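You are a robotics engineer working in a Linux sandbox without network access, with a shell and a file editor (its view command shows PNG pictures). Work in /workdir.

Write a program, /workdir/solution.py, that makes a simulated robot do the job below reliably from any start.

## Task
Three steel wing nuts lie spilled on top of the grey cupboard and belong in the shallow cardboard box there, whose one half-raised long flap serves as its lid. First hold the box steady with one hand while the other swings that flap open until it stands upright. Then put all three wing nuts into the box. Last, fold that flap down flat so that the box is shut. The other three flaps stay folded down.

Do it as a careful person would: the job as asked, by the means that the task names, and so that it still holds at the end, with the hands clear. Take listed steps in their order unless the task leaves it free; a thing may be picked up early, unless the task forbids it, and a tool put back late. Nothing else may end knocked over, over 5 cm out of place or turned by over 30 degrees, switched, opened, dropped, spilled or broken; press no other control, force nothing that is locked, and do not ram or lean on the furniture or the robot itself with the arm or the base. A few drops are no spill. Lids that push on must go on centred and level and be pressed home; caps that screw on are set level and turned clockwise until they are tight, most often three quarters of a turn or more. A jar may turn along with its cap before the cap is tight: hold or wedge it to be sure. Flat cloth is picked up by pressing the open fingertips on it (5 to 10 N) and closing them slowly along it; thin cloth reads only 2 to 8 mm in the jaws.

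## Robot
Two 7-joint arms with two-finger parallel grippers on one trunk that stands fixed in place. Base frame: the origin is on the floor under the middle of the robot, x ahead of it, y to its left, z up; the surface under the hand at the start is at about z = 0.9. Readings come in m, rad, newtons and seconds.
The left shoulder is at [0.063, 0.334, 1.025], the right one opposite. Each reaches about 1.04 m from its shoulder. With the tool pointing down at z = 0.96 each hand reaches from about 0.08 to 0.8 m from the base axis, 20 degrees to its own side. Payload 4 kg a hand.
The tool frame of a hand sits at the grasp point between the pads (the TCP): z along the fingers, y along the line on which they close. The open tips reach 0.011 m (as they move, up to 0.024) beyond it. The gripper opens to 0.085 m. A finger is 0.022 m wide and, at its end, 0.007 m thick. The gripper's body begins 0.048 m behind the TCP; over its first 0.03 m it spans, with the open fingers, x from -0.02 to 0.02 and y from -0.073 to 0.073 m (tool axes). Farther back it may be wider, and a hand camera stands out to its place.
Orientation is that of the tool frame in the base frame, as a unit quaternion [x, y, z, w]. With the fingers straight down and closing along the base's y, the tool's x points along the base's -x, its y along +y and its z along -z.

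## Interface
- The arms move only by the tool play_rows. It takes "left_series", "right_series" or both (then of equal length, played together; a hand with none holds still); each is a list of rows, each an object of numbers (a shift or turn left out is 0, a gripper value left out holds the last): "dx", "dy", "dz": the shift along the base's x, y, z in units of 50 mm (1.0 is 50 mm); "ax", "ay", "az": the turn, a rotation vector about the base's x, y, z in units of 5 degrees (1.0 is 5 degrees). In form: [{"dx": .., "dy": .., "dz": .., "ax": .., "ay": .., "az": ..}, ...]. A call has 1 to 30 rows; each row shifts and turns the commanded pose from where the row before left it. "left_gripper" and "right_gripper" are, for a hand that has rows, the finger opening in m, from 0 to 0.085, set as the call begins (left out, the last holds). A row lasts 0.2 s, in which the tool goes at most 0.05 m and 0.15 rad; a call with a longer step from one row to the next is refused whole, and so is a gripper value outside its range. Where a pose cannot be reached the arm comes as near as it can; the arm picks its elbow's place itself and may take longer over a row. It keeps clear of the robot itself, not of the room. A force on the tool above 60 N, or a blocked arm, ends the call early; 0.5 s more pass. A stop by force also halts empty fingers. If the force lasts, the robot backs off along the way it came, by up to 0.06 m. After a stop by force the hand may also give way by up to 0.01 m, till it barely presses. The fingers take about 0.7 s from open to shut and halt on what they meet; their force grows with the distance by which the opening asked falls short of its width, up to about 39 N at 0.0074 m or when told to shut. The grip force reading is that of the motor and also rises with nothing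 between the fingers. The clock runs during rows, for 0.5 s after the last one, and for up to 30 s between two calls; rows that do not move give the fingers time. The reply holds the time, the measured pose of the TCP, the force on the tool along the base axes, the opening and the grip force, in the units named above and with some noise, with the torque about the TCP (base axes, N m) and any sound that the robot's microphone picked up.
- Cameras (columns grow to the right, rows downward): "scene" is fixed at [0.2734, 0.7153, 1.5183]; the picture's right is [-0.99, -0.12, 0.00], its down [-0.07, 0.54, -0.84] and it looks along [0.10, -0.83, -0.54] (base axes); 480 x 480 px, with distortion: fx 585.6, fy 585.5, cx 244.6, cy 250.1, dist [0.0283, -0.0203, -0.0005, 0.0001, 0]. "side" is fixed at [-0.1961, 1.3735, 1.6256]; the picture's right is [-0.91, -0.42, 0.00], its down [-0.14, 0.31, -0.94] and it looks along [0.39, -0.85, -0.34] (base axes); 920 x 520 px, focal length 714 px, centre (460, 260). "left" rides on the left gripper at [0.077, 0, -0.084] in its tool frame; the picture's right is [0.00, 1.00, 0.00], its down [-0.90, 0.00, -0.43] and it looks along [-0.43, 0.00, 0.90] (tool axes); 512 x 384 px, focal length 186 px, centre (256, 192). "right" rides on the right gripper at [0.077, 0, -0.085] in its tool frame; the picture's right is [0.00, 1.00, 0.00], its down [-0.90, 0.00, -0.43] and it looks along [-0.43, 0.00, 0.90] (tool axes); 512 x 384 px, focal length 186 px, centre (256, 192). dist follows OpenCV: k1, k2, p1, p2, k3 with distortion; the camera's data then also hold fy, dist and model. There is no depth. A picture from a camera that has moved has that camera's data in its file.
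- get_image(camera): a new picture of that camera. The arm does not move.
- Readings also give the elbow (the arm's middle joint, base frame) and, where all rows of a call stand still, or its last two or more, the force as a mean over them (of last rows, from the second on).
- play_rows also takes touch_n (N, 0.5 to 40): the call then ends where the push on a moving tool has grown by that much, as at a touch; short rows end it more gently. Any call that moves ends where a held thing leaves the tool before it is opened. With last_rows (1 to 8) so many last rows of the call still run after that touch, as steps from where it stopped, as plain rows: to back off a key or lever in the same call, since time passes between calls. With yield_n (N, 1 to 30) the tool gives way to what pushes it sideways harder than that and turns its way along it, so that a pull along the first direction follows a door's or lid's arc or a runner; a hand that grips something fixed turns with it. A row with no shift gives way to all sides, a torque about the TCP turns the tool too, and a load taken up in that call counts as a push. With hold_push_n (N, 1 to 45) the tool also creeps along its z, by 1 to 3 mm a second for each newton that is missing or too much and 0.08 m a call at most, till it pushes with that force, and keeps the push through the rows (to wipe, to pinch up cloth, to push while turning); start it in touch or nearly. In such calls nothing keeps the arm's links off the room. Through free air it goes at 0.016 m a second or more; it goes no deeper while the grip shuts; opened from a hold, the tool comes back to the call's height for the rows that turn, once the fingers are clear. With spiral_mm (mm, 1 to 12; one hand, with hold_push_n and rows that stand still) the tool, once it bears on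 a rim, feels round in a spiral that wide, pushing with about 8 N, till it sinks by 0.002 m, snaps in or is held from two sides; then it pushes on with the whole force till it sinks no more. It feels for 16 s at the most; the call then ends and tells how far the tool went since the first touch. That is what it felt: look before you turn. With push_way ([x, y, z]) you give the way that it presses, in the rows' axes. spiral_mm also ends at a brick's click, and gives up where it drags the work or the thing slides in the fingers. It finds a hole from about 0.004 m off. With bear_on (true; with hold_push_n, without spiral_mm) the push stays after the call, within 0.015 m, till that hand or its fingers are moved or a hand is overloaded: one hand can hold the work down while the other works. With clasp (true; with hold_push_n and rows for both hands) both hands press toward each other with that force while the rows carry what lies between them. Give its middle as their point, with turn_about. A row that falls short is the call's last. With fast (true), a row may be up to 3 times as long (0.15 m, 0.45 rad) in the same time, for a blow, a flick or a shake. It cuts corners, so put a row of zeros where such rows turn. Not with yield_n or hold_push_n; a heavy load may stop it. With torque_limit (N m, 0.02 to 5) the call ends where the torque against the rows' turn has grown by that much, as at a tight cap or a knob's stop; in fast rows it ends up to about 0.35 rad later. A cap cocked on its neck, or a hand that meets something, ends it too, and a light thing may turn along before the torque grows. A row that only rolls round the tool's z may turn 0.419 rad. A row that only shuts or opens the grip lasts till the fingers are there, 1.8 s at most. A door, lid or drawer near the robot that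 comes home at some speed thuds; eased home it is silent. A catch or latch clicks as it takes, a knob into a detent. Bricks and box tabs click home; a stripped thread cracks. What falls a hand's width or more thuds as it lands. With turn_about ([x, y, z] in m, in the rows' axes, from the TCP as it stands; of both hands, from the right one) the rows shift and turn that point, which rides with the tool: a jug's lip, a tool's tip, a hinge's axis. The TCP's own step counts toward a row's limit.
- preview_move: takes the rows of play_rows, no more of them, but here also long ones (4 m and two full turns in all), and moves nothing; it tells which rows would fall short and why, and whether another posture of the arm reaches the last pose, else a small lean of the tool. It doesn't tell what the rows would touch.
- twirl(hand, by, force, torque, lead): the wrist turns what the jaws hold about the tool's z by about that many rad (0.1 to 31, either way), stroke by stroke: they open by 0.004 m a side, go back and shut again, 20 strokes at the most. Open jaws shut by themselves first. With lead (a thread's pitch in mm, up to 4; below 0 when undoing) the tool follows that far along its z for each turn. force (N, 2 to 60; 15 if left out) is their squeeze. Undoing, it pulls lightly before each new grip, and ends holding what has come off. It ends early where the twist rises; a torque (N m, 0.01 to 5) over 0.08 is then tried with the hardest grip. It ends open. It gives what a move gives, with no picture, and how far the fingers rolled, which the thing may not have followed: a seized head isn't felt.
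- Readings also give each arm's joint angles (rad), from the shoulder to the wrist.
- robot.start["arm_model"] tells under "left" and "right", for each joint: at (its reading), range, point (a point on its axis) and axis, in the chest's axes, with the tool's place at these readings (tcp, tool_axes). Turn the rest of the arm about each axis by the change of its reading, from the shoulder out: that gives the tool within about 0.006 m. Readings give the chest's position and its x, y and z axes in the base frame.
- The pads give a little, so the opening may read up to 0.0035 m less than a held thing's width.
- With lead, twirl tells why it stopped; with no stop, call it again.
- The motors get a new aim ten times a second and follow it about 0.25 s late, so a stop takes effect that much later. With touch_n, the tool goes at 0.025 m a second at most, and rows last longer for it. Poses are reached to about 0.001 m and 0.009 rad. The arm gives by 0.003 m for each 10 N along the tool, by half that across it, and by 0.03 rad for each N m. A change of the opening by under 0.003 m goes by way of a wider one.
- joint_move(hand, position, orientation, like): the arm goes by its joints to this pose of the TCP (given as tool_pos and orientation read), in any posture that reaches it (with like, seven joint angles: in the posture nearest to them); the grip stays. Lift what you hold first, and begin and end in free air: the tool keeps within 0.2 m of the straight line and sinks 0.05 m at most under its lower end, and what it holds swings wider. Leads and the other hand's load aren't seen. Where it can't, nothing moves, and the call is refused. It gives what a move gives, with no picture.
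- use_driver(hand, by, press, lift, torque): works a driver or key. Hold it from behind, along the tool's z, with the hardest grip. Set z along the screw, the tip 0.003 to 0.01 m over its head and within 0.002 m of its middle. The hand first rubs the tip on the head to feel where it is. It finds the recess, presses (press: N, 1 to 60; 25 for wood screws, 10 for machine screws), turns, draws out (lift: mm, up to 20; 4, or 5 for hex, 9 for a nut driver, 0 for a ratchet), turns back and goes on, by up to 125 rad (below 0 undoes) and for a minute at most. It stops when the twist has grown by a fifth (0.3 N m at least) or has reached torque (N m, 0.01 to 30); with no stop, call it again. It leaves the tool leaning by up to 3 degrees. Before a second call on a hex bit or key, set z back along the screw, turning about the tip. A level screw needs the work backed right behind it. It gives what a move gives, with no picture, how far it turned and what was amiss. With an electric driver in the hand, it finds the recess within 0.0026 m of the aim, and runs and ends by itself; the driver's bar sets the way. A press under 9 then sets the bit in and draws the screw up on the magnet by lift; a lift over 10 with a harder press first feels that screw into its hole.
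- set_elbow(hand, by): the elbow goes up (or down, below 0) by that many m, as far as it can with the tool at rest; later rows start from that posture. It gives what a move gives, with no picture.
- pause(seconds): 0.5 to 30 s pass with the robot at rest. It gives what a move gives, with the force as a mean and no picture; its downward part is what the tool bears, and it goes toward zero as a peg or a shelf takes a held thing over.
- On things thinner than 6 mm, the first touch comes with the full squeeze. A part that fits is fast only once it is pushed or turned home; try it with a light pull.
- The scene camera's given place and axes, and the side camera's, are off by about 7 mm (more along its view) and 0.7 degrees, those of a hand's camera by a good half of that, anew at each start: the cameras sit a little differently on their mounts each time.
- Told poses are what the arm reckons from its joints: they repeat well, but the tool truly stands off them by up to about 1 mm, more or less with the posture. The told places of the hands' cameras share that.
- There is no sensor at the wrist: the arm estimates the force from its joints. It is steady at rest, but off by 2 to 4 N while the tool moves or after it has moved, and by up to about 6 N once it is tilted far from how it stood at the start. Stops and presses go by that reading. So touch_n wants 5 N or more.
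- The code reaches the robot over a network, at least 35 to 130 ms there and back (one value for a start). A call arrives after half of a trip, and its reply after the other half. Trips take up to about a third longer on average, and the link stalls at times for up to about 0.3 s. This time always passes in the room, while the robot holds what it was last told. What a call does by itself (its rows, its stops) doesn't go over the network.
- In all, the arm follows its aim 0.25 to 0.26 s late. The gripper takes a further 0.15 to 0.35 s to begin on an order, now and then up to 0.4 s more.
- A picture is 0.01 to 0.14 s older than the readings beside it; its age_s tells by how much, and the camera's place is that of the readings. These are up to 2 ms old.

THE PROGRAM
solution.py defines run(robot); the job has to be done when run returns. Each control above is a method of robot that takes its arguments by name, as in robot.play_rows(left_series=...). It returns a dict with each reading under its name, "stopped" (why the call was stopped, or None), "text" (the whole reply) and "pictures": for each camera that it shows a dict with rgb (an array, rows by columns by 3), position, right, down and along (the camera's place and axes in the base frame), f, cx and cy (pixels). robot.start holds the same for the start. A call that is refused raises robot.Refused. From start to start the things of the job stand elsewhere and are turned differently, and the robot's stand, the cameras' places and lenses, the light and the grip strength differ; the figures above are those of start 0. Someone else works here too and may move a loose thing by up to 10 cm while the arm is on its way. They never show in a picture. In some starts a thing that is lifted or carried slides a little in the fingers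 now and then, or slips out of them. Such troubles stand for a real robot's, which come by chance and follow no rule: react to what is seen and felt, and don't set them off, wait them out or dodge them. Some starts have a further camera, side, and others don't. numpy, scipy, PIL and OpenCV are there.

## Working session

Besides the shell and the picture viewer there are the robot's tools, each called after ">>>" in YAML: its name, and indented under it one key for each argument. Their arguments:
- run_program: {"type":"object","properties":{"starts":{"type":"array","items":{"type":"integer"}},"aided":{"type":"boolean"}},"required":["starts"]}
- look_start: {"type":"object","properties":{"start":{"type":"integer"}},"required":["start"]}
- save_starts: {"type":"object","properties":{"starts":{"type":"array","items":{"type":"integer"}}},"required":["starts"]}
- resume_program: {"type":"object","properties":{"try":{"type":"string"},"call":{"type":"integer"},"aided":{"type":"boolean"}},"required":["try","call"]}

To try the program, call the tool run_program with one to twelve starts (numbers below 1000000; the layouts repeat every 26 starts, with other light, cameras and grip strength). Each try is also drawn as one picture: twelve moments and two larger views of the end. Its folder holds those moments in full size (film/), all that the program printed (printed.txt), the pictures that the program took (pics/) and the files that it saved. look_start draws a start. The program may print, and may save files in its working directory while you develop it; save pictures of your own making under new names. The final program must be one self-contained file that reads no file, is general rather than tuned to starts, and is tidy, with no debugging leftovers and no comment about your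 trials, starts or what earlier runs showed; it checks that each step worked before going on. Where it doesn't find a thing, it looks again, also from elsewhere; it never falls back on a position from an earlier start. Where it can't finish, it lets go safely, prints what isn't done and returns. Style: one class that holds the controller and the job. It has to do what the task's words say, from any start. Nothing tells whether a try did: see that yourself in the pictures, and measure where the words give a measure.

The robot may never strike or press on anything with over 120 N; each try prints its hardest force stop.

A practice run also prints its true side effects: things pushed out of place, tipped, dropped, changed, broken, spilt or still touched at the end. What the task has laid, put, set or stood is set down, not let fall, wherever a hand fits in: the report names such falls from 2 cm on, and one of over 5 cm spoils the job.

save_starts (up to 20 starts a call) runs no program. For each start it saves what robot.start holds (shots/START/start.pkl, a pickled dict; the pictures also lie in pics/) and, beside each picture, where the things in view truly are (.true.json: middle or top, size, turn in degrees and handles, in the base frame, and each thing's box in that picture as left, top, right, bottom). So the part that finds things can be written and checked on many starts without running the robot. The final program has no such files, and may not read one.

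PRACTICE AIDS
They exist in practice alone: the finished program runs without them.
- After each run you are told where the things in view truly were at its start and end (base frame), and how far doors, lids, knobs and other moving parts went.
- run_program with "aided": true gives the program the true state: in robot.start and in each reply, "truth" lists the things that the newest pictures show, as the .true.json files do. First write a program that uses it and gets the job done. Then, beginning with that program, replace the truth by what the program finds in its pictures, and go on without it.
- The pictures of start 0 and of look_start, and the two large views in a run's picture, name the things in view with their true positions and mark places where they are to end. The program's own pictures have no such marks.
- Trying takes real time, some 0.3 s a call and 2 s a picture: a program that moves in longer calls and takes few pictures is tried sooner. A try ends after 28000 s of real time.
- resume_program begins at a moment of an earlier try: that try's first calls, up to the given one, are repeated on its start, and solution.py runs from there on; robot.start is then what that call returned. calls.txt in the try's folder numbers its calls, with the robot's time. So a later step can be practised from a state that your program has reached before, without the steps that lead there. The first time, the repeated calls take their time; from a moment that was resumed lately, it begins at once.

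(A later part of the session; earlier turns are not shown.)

View /workdir/dev/a.png

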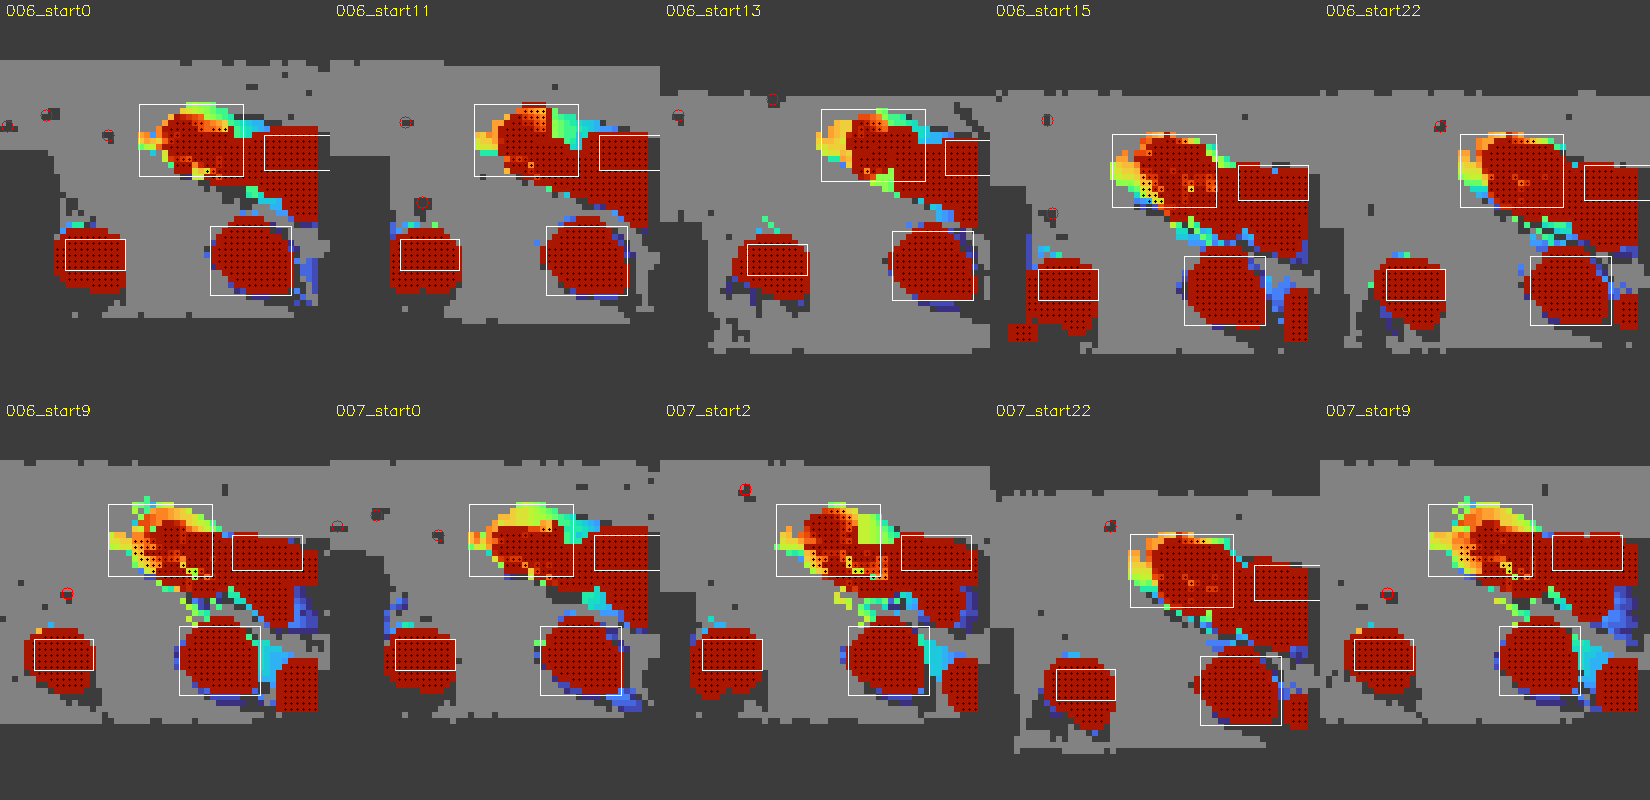

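```bash
cd /workdir; ls; ls runs | tail -20; cat dev/build.sh; cat dev/hooks.py; wc -l dev/core.py
```

```text
dev
pics
runs
shots
solution.py
start0
003_start10
004_start10
005_start1
006_start0
006_start11
006_start13
006_start15
006_start22
006_start9
007_start0
007_start2
007_start22
007_start9
008_start13
008_start48
#!/bin/bash
# build.sh CHEAT SAVE  -> dev build ; build.sh final -> clean
cd /workdir/dev
if [ "$1" = final ]; then cp core.py ../solution.py; else cat core.py hooks.py > ../solution.py; echo "CHEAT, SAVE = $1, $2" >> ../solution.py; fi
python3 -c "import ast;ast.parse(open('/workdir/solution.py').read())"


# ---- development hooks
import pickle, time, traceback
np.set_printoptions(precision=3, suppress=True, linewidth=200)
class Dev(WingNutJob):
    n = 0
    truth = {}
    def note(self, r):
        T = r.get("truth")
        if T: self.truth = T
    def log(self, *a):
        print("%6.1f" % self.state["t"], *a, file=open("log.txt", "a"))
    def tb(self):
        if not self.truth: return ""
        b = [t for t in self.truth if t["name"] == "sample carton" and "centre" in t]
        l = [t["now"] for t in self.truth if "front flap" in t["name"]]
        return (b[0]["centre"][:2], b[0]["yaw"] - 90, l) if b else l
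    def play(self, series, opening=None, **o):
        r = super().play(series, opening, **o)
        self.note(self.state)
        txt = self.state["text"]
        extra = [l for l in txt.split("\n") if l.startswith("heard") or "short" in l]
        for h in series:
            self.log("  play", h, len(series[h]), opening, o.get("touch_n"), self.pose(h) / [1, 1, 1, DEG, DEG, DEG], "w", self.width(h), "F", self.state[h + "_wrist_force"], "J", np.round(self.state[h + "_joint angles"], 1), "E%.2f" % self.state[h + "_elbow"][2], (r or "").replace("the force on the tool changed by as much as was asked", "TOUCH").split(";")[0][:140], *extra)
        return r
    def look(self, hand):
        real = self.robot.get_image
        v = super().look(hand)
        Dev.n += 1
        self.log("look", Dev.n, hand)
        if SAVE:
            keep = {k: x for k, x in v.items() if k not in ("colours",)}
            keep["free"] = (v["free"] * 255).astype(np.uint8)
            import inspect
            pickle.dump(dict(view=keep, grey=self.grey[hand], truth=self.robot.truth, box=self.box, by=inspect.stack()[1].function, poses={h: self.pose(h) for h in SIDE}, widths={h: self.width(h) for h in SIDE}, packed=list(self.packed)), open("v%03d.pkl" % Dev.n, "wb"))
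        if self.robot.truth: self.truth = self.robot.truth
        if self.robot.truth and sum(t["name"] == "wing nut" for t in self.truth) != 3: self.log("TRUTH NUTS", len(self.true_nuts()))
        return v
    def fit_box(self, views, guess):
        t = time.process_time(); box, match = super().fit_box(views, guess)
        self.log("box", len(views), None if box is None else box / [1, 1, DEG, DEG], "match %.2f" % match, "true", self.tb(), "%.1fs" % (time.process_time() - t))
        return box, match
    def plan_grasp(self, hand, nut, others):
        t = time.process_time(); r = super().plan_grasp(hand, nut, others)
        self.log("grasp", hand, nut / [1, 1, 1, DEG, 1], "none" if r[1] is None else "%.1f %s w%.3f room %.3f" % (r[0], r[1] / [1, 1, 1, DEG, DEG, DEG], r[2], self.clearance([r[1], self.backed_off(r[1], .11)], r[2])), "%.1fs" % (time.process_time() - t))
        return r
    def plan_drop(self, hand, width):
        t = time.process_time(); r = super().plan_drop(hand, width)
        self.log("drop", hand, width, "none" if r[1] is None else "%.1f %s %s room %.3f" % (r[0], self.to_box(r[1][:3]), r[1][3:] / DEG, self.clearance([r[1], self.backed_off(r[1], .11)], width + .012)), "%.1fs" % (time.process_time() - t))
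        return r
    def route(self, *a):
        r = super().route(*a)
        if r is None: self.log("NO ROUTE", a[0], a[1], a[2])
        return r
    def true_nuts(self):
        return [np.array([*t["centre"][:2], t["foot_top_z"][0], t["yaw"] * DEG, 0.2]) for t in self.truth if t["name"] == "wing nut"]
    def find_nuts(self, views, least):
        t = time.process_time(); r = super().find_nuts(views, least)
        self.log("nuts", *[n / [1, 1, 1, DEG, 1] for n in r if n[4] > 0.08], "+%d" % sum(n[4] <= 0.08 for n in r), "%.1fs" % (time.process_time() - t))
        if self.truth: self.log("true", *[(t["centre"], t["yaw"], t["tilt"]) for t in self.truth if t["name"] == "wing nut"])
        if not CHEAT: return r
        N = self.true_nuts()
        for n in N: n[3] = (n[3] + np.pi / 2) % np.pi - np.pi / 2; n[2] = self.support(n[:3])
        return N
    def place(self, hand, grasp):
        r = super().place(hand, grasp)
        self.log("PLACED", r)
        return r
    def park(self, *hands):
        super().park(*hands)
        self.log("parked", *[np.round(self.state[h + "_joint angles"], 1) for h in hands])
    def pick(self, *a):
        r = super().pick(*a); self.log("PICKED", r is not None, self.width(a[0])); return r

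class Spy:
    def __init__(self, r): self._r = r; self.truth = r.start.get("truth")
    def __getattr__(self, k): return getattr(self._r, k)
    def get_image(self, **k):
        r = self._r.get_image(**k); self.truth = r.get("truth"); return r

class Spill(Dev):
    """Perception data: lets nuts fall on the cupboard to see how they look when they lie anyhow."""
    count = 0
    def place(self, hand, grasp):
        Spill.count += 1
        if Spill.count > 9: raise GiveUp("enough")
        p = self.pose(hand); k = Spill.count
        goal = np.r_[self.from_box([-0.17, 0.14 * (k % 3 - 1) + 0.05, 0.12]), 0.3 * (k % 2), 0.25 * (k % 3 - 1), p[5]]
        goal[0] = max(goal[0], self.top[0][0] + 0.08)
        self.travel({hand: goal}); self.grip(hand, 0.04); return False
    def look_into_box(self, hand): pass
    def open_lid(self): self.survey()

def run(robot):
    (Spill if SAVE == 2 else Dev)(Spy(robot)).run()
787 dev/core.py
```

```bash
cd /workdir; sed -n 1,420p dev/core.py
```

```text
"""Open a cardboard box, put three wing nuts into it and shut it again.

A pose is [x, y, z, lean x, lean y, yaw]: the TCP, the angle by which the fingers point
away from straight down toward the base's x and y, and the hand's turn about the vertical.
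The box frame lies on the cupboard under the box's middle, with x toward the lid's hinge.
"""
import itertools

import cv2
import numpy as np
from scipy import ndimage
from scipy.optimize import minimize
from scipy.spatial import cKDTree
from scipy.spatial.transform import Rotation

DEG = np.pi / 180
SIDE = {"left": 1, "right": -1}
OTHER = {"left": "right", "right": "left"}
CORNERS = np.array(list(itertools.product((-1, 1), repeat=3)))

# The robot.
OPEN = 0.085
WRIST_TO_TCP, UPPER_ARM, FOREARM = 0.31, 0.421, 0.314
PARK = np.array([0.28, 0.33, 1.20, 0, 0, 35 * DEG])
POSTURE = [-0.1, -0.2, 0.0, 1.5, 0.0, 1.8, 2.6]
LOOKOUTS = [
    {"left": [0.36, 0.04, 1.20, 10 * DEG, 0, 0], "right": [0.36, -0.27, 1.20, 10 * DEG, 0, -15 * DEG]},
    {"left": [0.52, 0.13, 1.20, 15 * DEG, 0, 0], "right": [0.50, -0.20, 1.20, 15 * DEG, 0, -5 * DEG]},
    {"left": [0.50, 0.31, 1.20, 15 * DEG, 0, 20 * DEG]},
    {"left": [0.34, 0.28, 1.20, 5 * DEG, 0, 20 * DEG], "right": [0.36, -0.08, 1.20, 10 * DEG, 0, 0]},
]
LOOKOUT_SHIFTS = [(0, 0), (0.015, -0.02), (-0.02, 0.02), (0.03, 0.01), (-0.01, -0.04)]

# The things of the job.
TABLE_Z = 0.9
BOX_X, BOX_Y, BOX_TOP, BOX_FLOOR = 0.105, 0.2125, 0.079, 0.008
HINGE_X, HINGE_Z, FLAP, CARD = 0.103, 0.077, 0.096, 0.004
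OPENING_X, OPENING_Y = (FLAP - HINGE_X, HINGE_X - CARD / 2), BOX_Y - FLAP - CARD / 2
UPRIGHT, SHUT = -1 * DEG, 90 * DEG
HOLD_Y, LID_Y = 0.11, -0.09     # where along the box the left hand holds it and the right moves the lid
NUTS, NUT_SPAN, NUT_HUB, NUT_MIDDLE = 3, 0.038, 0.012, 0.009
CLEAR, FAINT = 0.12, 0.045      # how well a sure nut and a doubtful one match a nut's pattern
AREA, MAP_STEP = [(0.2, 0.9), (-0.5, 0.6)], 0.0015     # where things are looked for, and how finely


class GiveUp(Exception):
    """A step of the job cannot be done."""


class WingNutJob:
    def __init__(self, robot):
        self.robot = robot
        self.state = dict(robot.start)
        self.shoulder = {
            hand: np.add(robot.start["chest position"], robot.start["arm_model"][hand]["point"][1]) for hand in SIDE}
        self.camera_shift = {hand: np.zeros(3) for hand in SIDE}
        self.grey = {}
        self.box = None                     # x, y, yaw, lid angle from upright
        self.clutter = np.zeros((0, 3))     # points on the other things on the cupboard
        self.obstacles = self.clutter
        self.packed = []                    # where nuts lie in the box, in its frame
        self.surveys = 0
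        self.mishaps = {hand: 0 for hand in SIDE}

    # ------------------------------------------------------------------ geometry

    @staticmethod
    def axes(pose):
        """The tool's axes, as columns."""
        lean = Rotation.from_rotvec([pose[4], -pose[3], 0])
        return (lean * Rotation.from_rotvec([0, 0, pose[5]])).as_matrix() * [-1, 1, -1]

    def backed_off(self, pose, distance):
        return pose - np.r_[distance * self.axes(pose)[:, 2], 0, 0, 0]

    @staticmethod
    def finger_reach(width):
        """How far the fingertips stand beyond the TCP at this opening."""
        return np.sqrt(0.0575 ** 2 - (width / 2 - 0.0055) ** 2) - 0.033

    def hand_blocks(self, width):
        """Middles and half sizes of blocks that enclose the hand, in the tool frame."""
        tip, pad = self.finger_reach(width), width / 2
        finger = [(-0.011, 0.011, pad, pad + 0.008, tip - 0.012, tip),
                  (-0.011, 0.011, pad, pad + 0.015, tip - 0.036, tip - 0.012),
                  (-0.019, 0.019, pad - 0.012, max(pad + 0.033, 0.047), -0.04, tip - 0.036),
                  (-0.02, 0.02, 0, 0.064 + 0.11 * width, -0.095, -0.04)]
        mirrored = [(x0, x1, -y1, -y0, z0, z1) for x0, x1, y0, y1, z0, z1 in finger]
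        body = [(-0.033, 0.033, -0.04, 0.04, -0.095, -0.062),
                (-0.045, 0.045, -0.045, 0.045, -0.36, -0.09),
                (-0.06, -0.03, -0.02, 0.02, -0.13, -0.08),
                (0.058, 0.092, -0.022, 0.022, -0.118, -0.076),
                (0.035, 0.102, -0.022, 0.022, -0.125, -0.09),
                (0.03, 0.092, -0.047, 0.047, -0.165, -0.13)]
        limits = np.reshape(finger + mirrored + body, (-1, 3, 2))
        return limits.mean(2), np.diff(limits)[..., 0] / 2

    def tips_at(self, point, turn, width):
        """The pose with this lean and yaw that has the pads round the point and their lowest corner at its height."""
        axes = self.axes(np.r_[0, 0, 0, turn])
        reach = self.finger_reach(width)
        tcp = point - axes[:, 2] * (reach - 0.006)
        tcp[2] = point[2] - axes[2, 2] * reach + abs(axes[2, 0]) * 0.011 + abs(axes[2, 1]) * (width / 2 + 0.007)
        return np.r_[tcp, turn]

    def from_box(self, points, box=None):
        x, y, yaw = (self.box if box is None else box)[:3]
        cos, sin = np.cos(yaw), np.sin(yaw)
        return np.asarray(points) @ [[cos, sin, 0], [-sin, cos, 0], [0, 0, 1]] + [x, y, TABLE_Z]

    def to_box(self, points):
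        x, y, yaw = self.box[:3]
        cos, sin = np.cos(yaw), np.sin(yaw)
        return (np.asarray(points) - [x, y, TABLE_Z]) @ [[cos, -sin, 0], [sin, cos, 0], [0, 0, 1]]

    def box_turn(self, lean_x, lean_y, yaw):
        """A lean and yaw given in the box frame, in the base frame."""
        cos, sin = np.cos(self.box[2]), np.sin(self.box[2])
        return np.array([cos * lean_x - sin * lean_y, sin * lean_x + cos * lean_y, yaw + self.box[2]])

    @staticmethod
    def on_lid(angle, out, y, off):
        """The point so far out from the hinge and so far off the lid's outer side, in the box frame."""
        return [HINGE_X - out * np.sin(angle) + off * np.cos(angle), y, HINGE_Z + out * np.cos(angle) + off * np.sin(angle)]

    def box_surface(self):
        """Points on the box's walls, its folded flaps and its lid."""
        xs, ys = np.linspace(-BOX_X, BOX_X, 29), np.linspace(-BOX_Y, BOX_Y, 57)
        heights = np.linspace(0.012, BOX_TOP - CARD, 7)
        points = [(x, y, z) for x in xs[[0, -1]] for y in ys for z in heights]
        points += [(x, y, z) for x in xs for y in ys[[0, -1]] for z in heights]
        points += [(x, y, BOX_TOP) for x in np.linspace(-BOX_X, FLAP - HINGE_X, 13) for y in ys]
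        points += [(x, side * y, BOX_TOP - CARD) for x in xs[13:] for side in (-1, 1)
                   for y in np.linspace(BOX_Y - FLAP - CARD / 2, BOX_Y, 13)]
        points += [self.on_lid(self.box[3], out, y, -CARD / 2) for out in np.linspace(0, FLAP, 13) for y in ys]
        return self.from_box(points)

    @staticmethod
    def between(start, goal, step, turn):
        """Evenly spaced poses after the start, up to the goal."""
        change = goal - start
        angle = np.linalg.norm(change[3:5]) + abs(change[5])
        count = int(np.ceil(max(np.linalg.norm(change[:3]) / step, angle / turn, 1)))
        return [start + change * k / count for k in range(1, count + 1)]

    def clearance(self, path, width, points=None):
        """The least distance between the hand and the obstacles along a path of poses."""
        points = self.obstacles if points is None else points
        middles, halves = self.hand_blocks(width)
        poses = [path[0]] + [p for a, b in zip(path, path[1:]) for p in self.between(a, b, 0.02, 0.2)]
        least = 0.05
        for pose in poses:
            local = (points - pose[:3]) @ self.axes(pose)
            local = local[(np.abs(local[:, 0] - 0.02) < 0.11) & (np.abs(local[:, 1]) < 0.105) & (local[:, 2] < 0.06)]
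            if len(local):
                outside = np.maximum(np.abs(local[:, None] - middles) - halves, 0)
                least = min(least, np.sqrt((outside ** 2).sum(2).min()))
            if least == 0:
                break
        return least

    def comfortable(self, hand, pose):
        """Whether the arm reaches the pose with the elbow up and the wrist short of its stops."""
        pointing = self.axes(pose)[:, 2]
        wrist = pose[:3] - WRIST_TO_TCP * pointing - self.shoulder[hand]
        distance, bearing = np.linalg.norm(wrist), np.arctan2(wrist[1], wrist[0])
        if not 0.27 < distance < 0.715:
            return False
        bend = np.arccos((FOREARM ** 2 + distance ** 2 - UPPER_ARM ** 2) / (2 * FOREARM * distance))
        slope = np.arcsin(wrist[2] / distance) - bend
        forearm = [np.cos(slope) * np.cos(bearing), np.cos(slope) * np.sin(bearing), np.sin(slope)]
        return np.dot(forearm, pointing) > np.cos(1.98) and 0.2 < SIDE[hand] * (pose[5] - bearing) < 5.5

    # ------------------------------------------------------------------ motion

    def pose(self, hand):
        axes = Rotation.from_quat(self.state[f"{hand}_orientation"]).as_matrix()
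        lean = axes[:2, 2] / np.sinc(np.arccos(np.clip(-axes[2, 2], -1, 1)) / np.pi)
        level = Rotation.from_rotvec([-lean[1], lean[0], 0]).apply(axes[:, 1])
        yaw = SIDE[hand] * np.arctan2(-level[0], level[1])
        return np.r_[self.state[f"{hand}_tool_pos"], lean, SIDE[hand] * ((yaw + np.pi / 2) % (2 * np.pi) - np.pi / 2)]

    def width(self, hand):
        return self.state[f"{hand}_gripper_width"]

    def rows(self, hand, path, step, turn):
        rows, last = [], self.pose(hand)
        for goal in path:
            for pose in self.between(last, np.asarray(goal), step, turn):
                spin = Rotation.from_matrix(self.axes(pose) @ self.axes(last).T).as_rotvec()
                values = np.r_[(pose[:3] - last[:3]) / 0.05, spin / (5 * DEG)]
                rows.append(dict(zip(("dx", "dy", "dz", "ax", "ay", "az"), values.tolist())))
                last = pose
        return rows

    def play(self, series, opening=None, **options):
        """Play rows for one hand or both; returns why they were stopped, or None."""
        count = max(len(rows) for rows in series.values())
        series = {hand: rows + [{"dz": 0}] * (count - len(rows)) for hand, rows in series.items()}
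        if opening is not None:
            options.update({f"{hand}_gripper": float(np.clip(opening, 0, OPEN)) for hand in series})
        for first in range(0, count, 30):
            chunk = {f"{hand}_series": rows[first:first + 30] for hand, rows in series.items()}
            self.state.update(self.robot.play_rows(**chunk, **options))
            if self.state["stopped"]:
                break
        return self.state["stopped"]

    def move(self, hand, path, opening=None, step=0.035, **options):
        return self.play({hand: self.rows(hand, path, step, 0.13)}, opening, **options)

    def grip(self, hand, opening, **options):
        return self.play({hand: [{"dz": 0}] * 5}, opening, **options)

    def route(self, hand, start, goal, width):
        """The lowest clear path between two poses: straight, or up, across and down. None if there is none."""
        margin = min(0.012, self.clearance([start], width) - 0.002, self.clearance([goal], width) - 0.002)
        paths = [[goal]]
        for height in TABLE_Z + np.array([0.13, 0.17, 0.22, 0.27, 0.31]):
            rise = [[p + [0, 0, lift, 0, 0, 0], self.backed_off(p, lift / -self.axes(p)[2, 2])]
                    for p, lift in ((p, max(height - p[2], 0)) for p in (start, goal))]
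            paths += [[up, down, goal] for up, down in itertools.product(*rise)]
        for path in paths:
            if (all(self.comfortable(hand, p) for p in path[:-1] if not np.allclose(p, start))
                    and self.clearance([start] + path, width) > max(margin, 0)):
                return path
        return None

    def travel(self, goals, opening=None):
        """Take one hand or both to these poses, clear of the box and the other things."""
        series = {}
        for hand, goal in goals.items():
            start, goal = self.pose(hand), np.asarray(goal, float)
            path = self.route(hand, start, goal, max(self.width(hand), opening or 0))
            if path is None:
                path = [np.r_[p[:2], max(p[2], PARK[2]), p[3:]] for p in (self.backed_off(start, 0.03), goal)] + [goal]
            series[hand] = self.rows(hand, path, 0.04, 0.13)
        stopped = self.play(series, opening)
        return not stopped and all(np.linalg.norm(self.pose(hand)[:3] - goal[:3]) < 0.005 for hand, goal in goals.items())

    def park(self, *hands):
        """Take hands out of the way, and their arms back into the posture that leaves the wrist most room."""
        goals = {hand: PARK * [1, SIDE[hand], 1, 1, 1, SIDE[hand]] for hand in hands}
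        away = {hand: goal for hand, goal in goals.items() if np.abs(self.pose(hand) - goal).max() > 0.02}
        if away and not self.travel(away):
            self.travel({hand: np.r_[goal[:3], self.pose(hand)[3:]] for hand, goal in away.items()})
        for hand, goal in goals.items():
            twisted = np.abs(np.subtract(self.state[f"{hand}_joint angles"], POSTURE)).max() > 0.45
            if twisted and np.linalg.norm(self.pose(hand)[:3] - goal[:3]) < 0.1:
                orientation = Rotation.from_matrix(self.axes(goal)).as_quat()
                self.state.update(self.robot.joint_move(
                    hand=hand, position=goal[:3].tolist(), orientation=orientation.tolist(), like=POSTURE))

    # ------------------------------------------------------------------ pictures

    @staticmethod
    def project(view, points):
        """Pixel coordinates of points, with (0, 0) at the first pixel's middle; far outside for points behind."""
        local = (np.asarray(points) - view["position"]) @ np.array([view["right"], view["down"], view["along"]]).T
        pixels = view["f"] * local[..., :2] / np.maximum(local[..., 2:], 0.005) + [view["cx"] - 0.5, view["cy"] - 0.5]
        return pixels.astype(np.float32)

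    def sample(self, view, image, points):
        """The image's values at an array of points; 0 outside the picture."""
        pixels = self.project(view, points).reshape(len(points), -1, 2)
        return cv2.remap(image, pixels, None, cv2.INTER_LINEAR).reshape(points.shape[:-1] + image.shape[2:])

    def outline(self, view, solids):
        """The picture's cover, from 0 to 1, by convex solids given by their corners."""
        mask = np.zeros(view["rgb"].shape[:2], np.uint8)
        for corners in solids:
            pixels = np.clip(self.project(view, corners), -2000, 2000)
            cv2.fillConvexPoly(mask, cv2.convexHull((pixels * 16).astype(np.int32)), 255, cv2.LINE_AA, 4)
        return mask * np.float32(1 / 255)

    def box_solids(self, box):
        body = CORNERS * [BOX_X, BOX_Y, HINGE_Z / 2] + [0, 0, HINGE_Z / 2]
        lid = [self.on_lid(box[3], FLAP * (1 + a) / 2, (BOX_Y - CARD / 2) * b, CARD / 2 * c) for a, b, c in CORNERS]
        return [self.from_box(body, box), self.from_box(lid, box)]

    @staticmethod
    def colours(rgb, blur):
        """Log brightness, yellowness and redness of each pixel."""
        logs = np.log(cv2.GaussianBlur(rgb.astype(np.float32), (0, 0), blur) + 2)
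        return logs @ np.float32([[1 / 3, 0.5, 1], [1 / 3, 0.5, -1], [1 / 3, -1, 0]])

    def calibrate(self, hand):
        """Take the cupboard's grey from the first picture, and the camera's place from the open pads in it."""
        view, pose, pad = self.robot.start["pictures"][hand], self.pose(hand), self.width(hand) / 2
        axes = self.axes(pose)
        top = np.stack(np.meshgrid(np.arange(0.35, 0.65, 0.01), np.arange(-0.25, 0.3, 0.01), TABLE_Z), -1)[:, :, 0]
        seen = self.sample(view, self.colours(view["rgb"], 1), top).reshape(-1, 3)
        seen = seen[(seen[:, 1] < 0.3) & (seen[:, 0] > np.percentile(seen[:, 0], 90) - 0.7)]
        self.grey[hand] = np.median(seen, 0)

        edges = []      # points on the pads' edges, each with the way toward its brighter side
        for side in (-1, 1):
            edges += [([0.0097, side * (pad + 0.002), z], [0, side, 0]) for z in np.linspace(-0.025, 0.008, 12)]
            edges += [([0.0097, side * (pad + y), -0.027], [0, 0, 1]) for y in np.linspace(0.003, 0.006, 5)]
            edges += [([x, side * (pad + 0.0003), 0.01], [0, -side, 1]) for x in np.linspace(-0.008, 0.009, 5)]
            edges += [([0.0097, side * (pad + y), 0.01], [0, 0, 1.5]) for y in np.linspace(0.0008, 0.0015, 3)]
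        points, across = np.transpose(edges, (1, 0, 2))
        pairs = np.vstack([points + 0.0008 * across, points - 0.0008 * across])
        blue = np.log(cv2.GaussianBlur(view["rgb"][..., 2].astype(np.float32), (0, 0), 0.7) + 4)
        shift = np.zeros(3)
        for spacing, count in ((0.0012, 13), (0.0002, 6)):
            shifts = shift + spacing * np.array(list(itertools.product(range(-count, count + 1), repeat=3)))
            values = self.sample(view, blue, pose[:3] + (pairs - shifts[:, None]) @ axes.T)
            contrast = np.tanh(values[:, :len(edges)] - values[:, len(edges):]).mean(1)
            shift = shifts[contrast.argmax()]
        if contrast.max() > 0.4:
            self.camera_shift[hand] = shift

    def look(self, hand):
        """A new picture from a hand, with its colours relative to the cupboard and the part no hand covers."""
        view = dict(self.robot.get_image(camera=hand)["pictures"][hand], hand=hand)
        view["position"] = view["position"] + self.axes(self.pose(hand)) @ self.camera_shift[hand]
        solids = []
        for name in SIDE:
            pose = self.pose(name)
            for middle, half in zip(*self.hand_blocks(self.width(name))):
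                corners = pose[:3] + (middle + CORNERS * half) @ self.axes(pose).T
                ahead = (corners - view["position"]) @ view["along"] > 0.015
                if ahead.sum() >= 4 and (name != hand or middle[0] < 0.01):
                    solids.append(corners[ahead])
        view["free"] = 1 - cv2.dilate(self.outline(view, solids), np.ones((7, 7)))
        view["colours"] = self.colours(view["rgb"], 0.8) - self.grey[hand]
        return view

    # ------------------------------------------------------------------ finding things

    @staticmethod
    def cardboard(view):
        """Per pixel: 1 for cardboard, -1 for what lies behind it, 0 for what may stand in front."""
        yellow, red = view["colours"][..., 1], view["colours"][..., 2]
        vote = np.clip((yellow - 0.46) / 0.12, -1, 1)
        vote[(vote > 0) & (red < 0.15 * yellow)] = -1
        vote = cv2.dilate(vote, cv2.getStructuringElement(cv2.MORPH_CROSS, (3, 3)))
        vote[(red > 0.45 * yellow + 0.1) | (yellow > 1.3)] = 0
        return vote * view["free"]

    def fit_box(self, views, guess):
        """The box whose outline fits the cardboard in the views best, and the share of its outline that matches."""
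        votes = [self.cardboard(view) for view in views]
        scale = np.array([0.01, 0.01, 0.05, 0.15])

        def covered(box, weights):
            return sum(np.vdot(self.outline(view, self.box_solids(box)), weight) for view, weight in zip(views, weights))

        def refine(box, size):
            simplex = box / scale + size * np.vstack([np.zeros(4), np.eye(4)])
            options = {"initial_simplex": simplex, "xatol": 0.02, "fatol": 2, "maxfev": 300}
            return minimize(lambda b: -covered(b * scale, votes), simplex[0], method="Nelder-Mead", options=options).x * scale

        if guess is None:
            plane = self.grid(0.01) + [0, 0, BOX_TOP]
            brown = sum(self.sample(view, vote, plane) for view, vote in zip(views, votes)) > 0.5
            if not brown.any():
                return None, 0
            guess = np.r_[np.median(plane[brown], 0)[:2], 0, 45 * DEG]
        box = refine(guess, 2)
        box = refine(max((np.r_[box[:3], lid] for lid in np.arange(-20, 91, 5) * DEG), key=lambda b: covered(b, votes)), 0.4)
        return box, covered(box, votes) / max(covered(box, np.abs(votes)), 3000)

    def find_box(self, views):
        """Note where the views show the box and its lid. Returns whether they do."""
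        box, match = self.fit_box(views, self.box)
        if match < 0.9:
            box, match = self.fit_box(views, None)
        if match > 0.8:
            self.box = box
            self.obstacles = np.vstack([self.box_surface(), self.clutter])
        return match > 0.8

    @staticmethod
    def bare(view):
        """Per pixel: 1 where the cupboard's top shows with nothing before it, not even the tint of clear plastic."""
        bright, yellow, red = np.moveaxis(cv2.GaussianBlur(view["colours"], (0, 0), 1.5), -1, 0)
        grey = (bright > -0.6) & (np.abs(yellow) < 0.07) & (np.abs(red) < 0.04) & (view["free"] > 0.99)
        v, u = np.indices(grey.shape) / grey.shape[1]
        terms, plain = np.dstack([u ** 0, u, v, u * u, u * v, v * v]), grey
        for limit in (0.02, 0.012, 0.008, 0.008):
            tint = yellow - terms @ np.linalg.lstsq(terms[plain][::7], yellow[plain][::7], rcond=None)[0]
            plain = grey & (tint < limit) & (tint > -0.03)
        return cv2.erode(np.float32(grey & (tint < 0.015)), np.ones((3, 3)))

    def on_top(self, points, margin):
        """Whether points lie over the cupboard's top, that far from its edges."""
        return ((points[..., :2] > self.top[0] + margin) & (points[..., :2] < self.top[1] - margin)).all(-1)

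    def find_clutter(self, views):
        """Find the edges of the cupboard's top and the room that the other things and the wall behind take up."""
        cells = self.grid(0.01)[:, :, None] + np.arange(0.005, 0.24, 0.01)[:, None] * [0, 0, 1]
        clear = sum(self.sample(view, self.bare(view), cells) > 0.5 for view in views)
        patches, _ = ndimage.label(clear[..., 0] >= 2)
        if not patches.any():
            raise GiveUp("the cupboard was not found")
        top = cells[patches == np.bincount(patches[patches > 0]).argmax(), 0, :2]
        self.top = top.min(0) - 0.005, top.max(0) + 0.005
        hiding = tinting = 0     # in how many views a cell lies before the top, and before a part that shines through
        for view in views:
            ray = cells - view["position"]
            behind = view["position"] + ray * (TABLE_Z - view["position"][2]) / ray[..., 2:]
            in_sight = view["free"] * (1 - self.outline(view, self.box_solids(self.box)))
            before_top = self.on_top(behind, 0) & (self.sample(view, in_sight, cells) > 0.99)
            hiding += before_top
            tinting += before_top & (np.abs(self.sample(view, view["colours"], cells)[..., 1]) < 0.25)
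        beside_box = (np.abs(self.to_box(cells)[..., :2]) > [BOX_X + 0.01, BOX_Y + 0.01]).any(-1)
        taken = (clear == 0) & beside_box & self.on_top(cells, 0.015)
        feet = ndimage.binary_opening(taken[..., :4].all(-1) & (hiding[..., 0] > 0), np.ones((3, 3)))
        gap = ndimage.distance_transform_edt(~feet)[..., None]
        taken &= (gap <= 1) | (gap <= 6) & (tinting >= 3)
        taken = ndimage.binary_propagation(taken & (gap == 0) & (cells[..., 2] < TABLE_Z + 0.04), np.ones((3, 3, 3)), taken)
        wall = cells[0, ::2, ::2].reshape(-1, 3) * [0, 1, 1] + [self.top[1][0] + 0.01, 0, 0]
        self.clutter = np.vstack([cells[taken & ~ndimage.binary_erosion(taken)], wall])
        self.obstacles = np.vstack([self.box_surface(), self.clutter])
        self.feet = cells[feet, 0]
        self.debug = cells, taken, feet, clear

    @staticmethod
```

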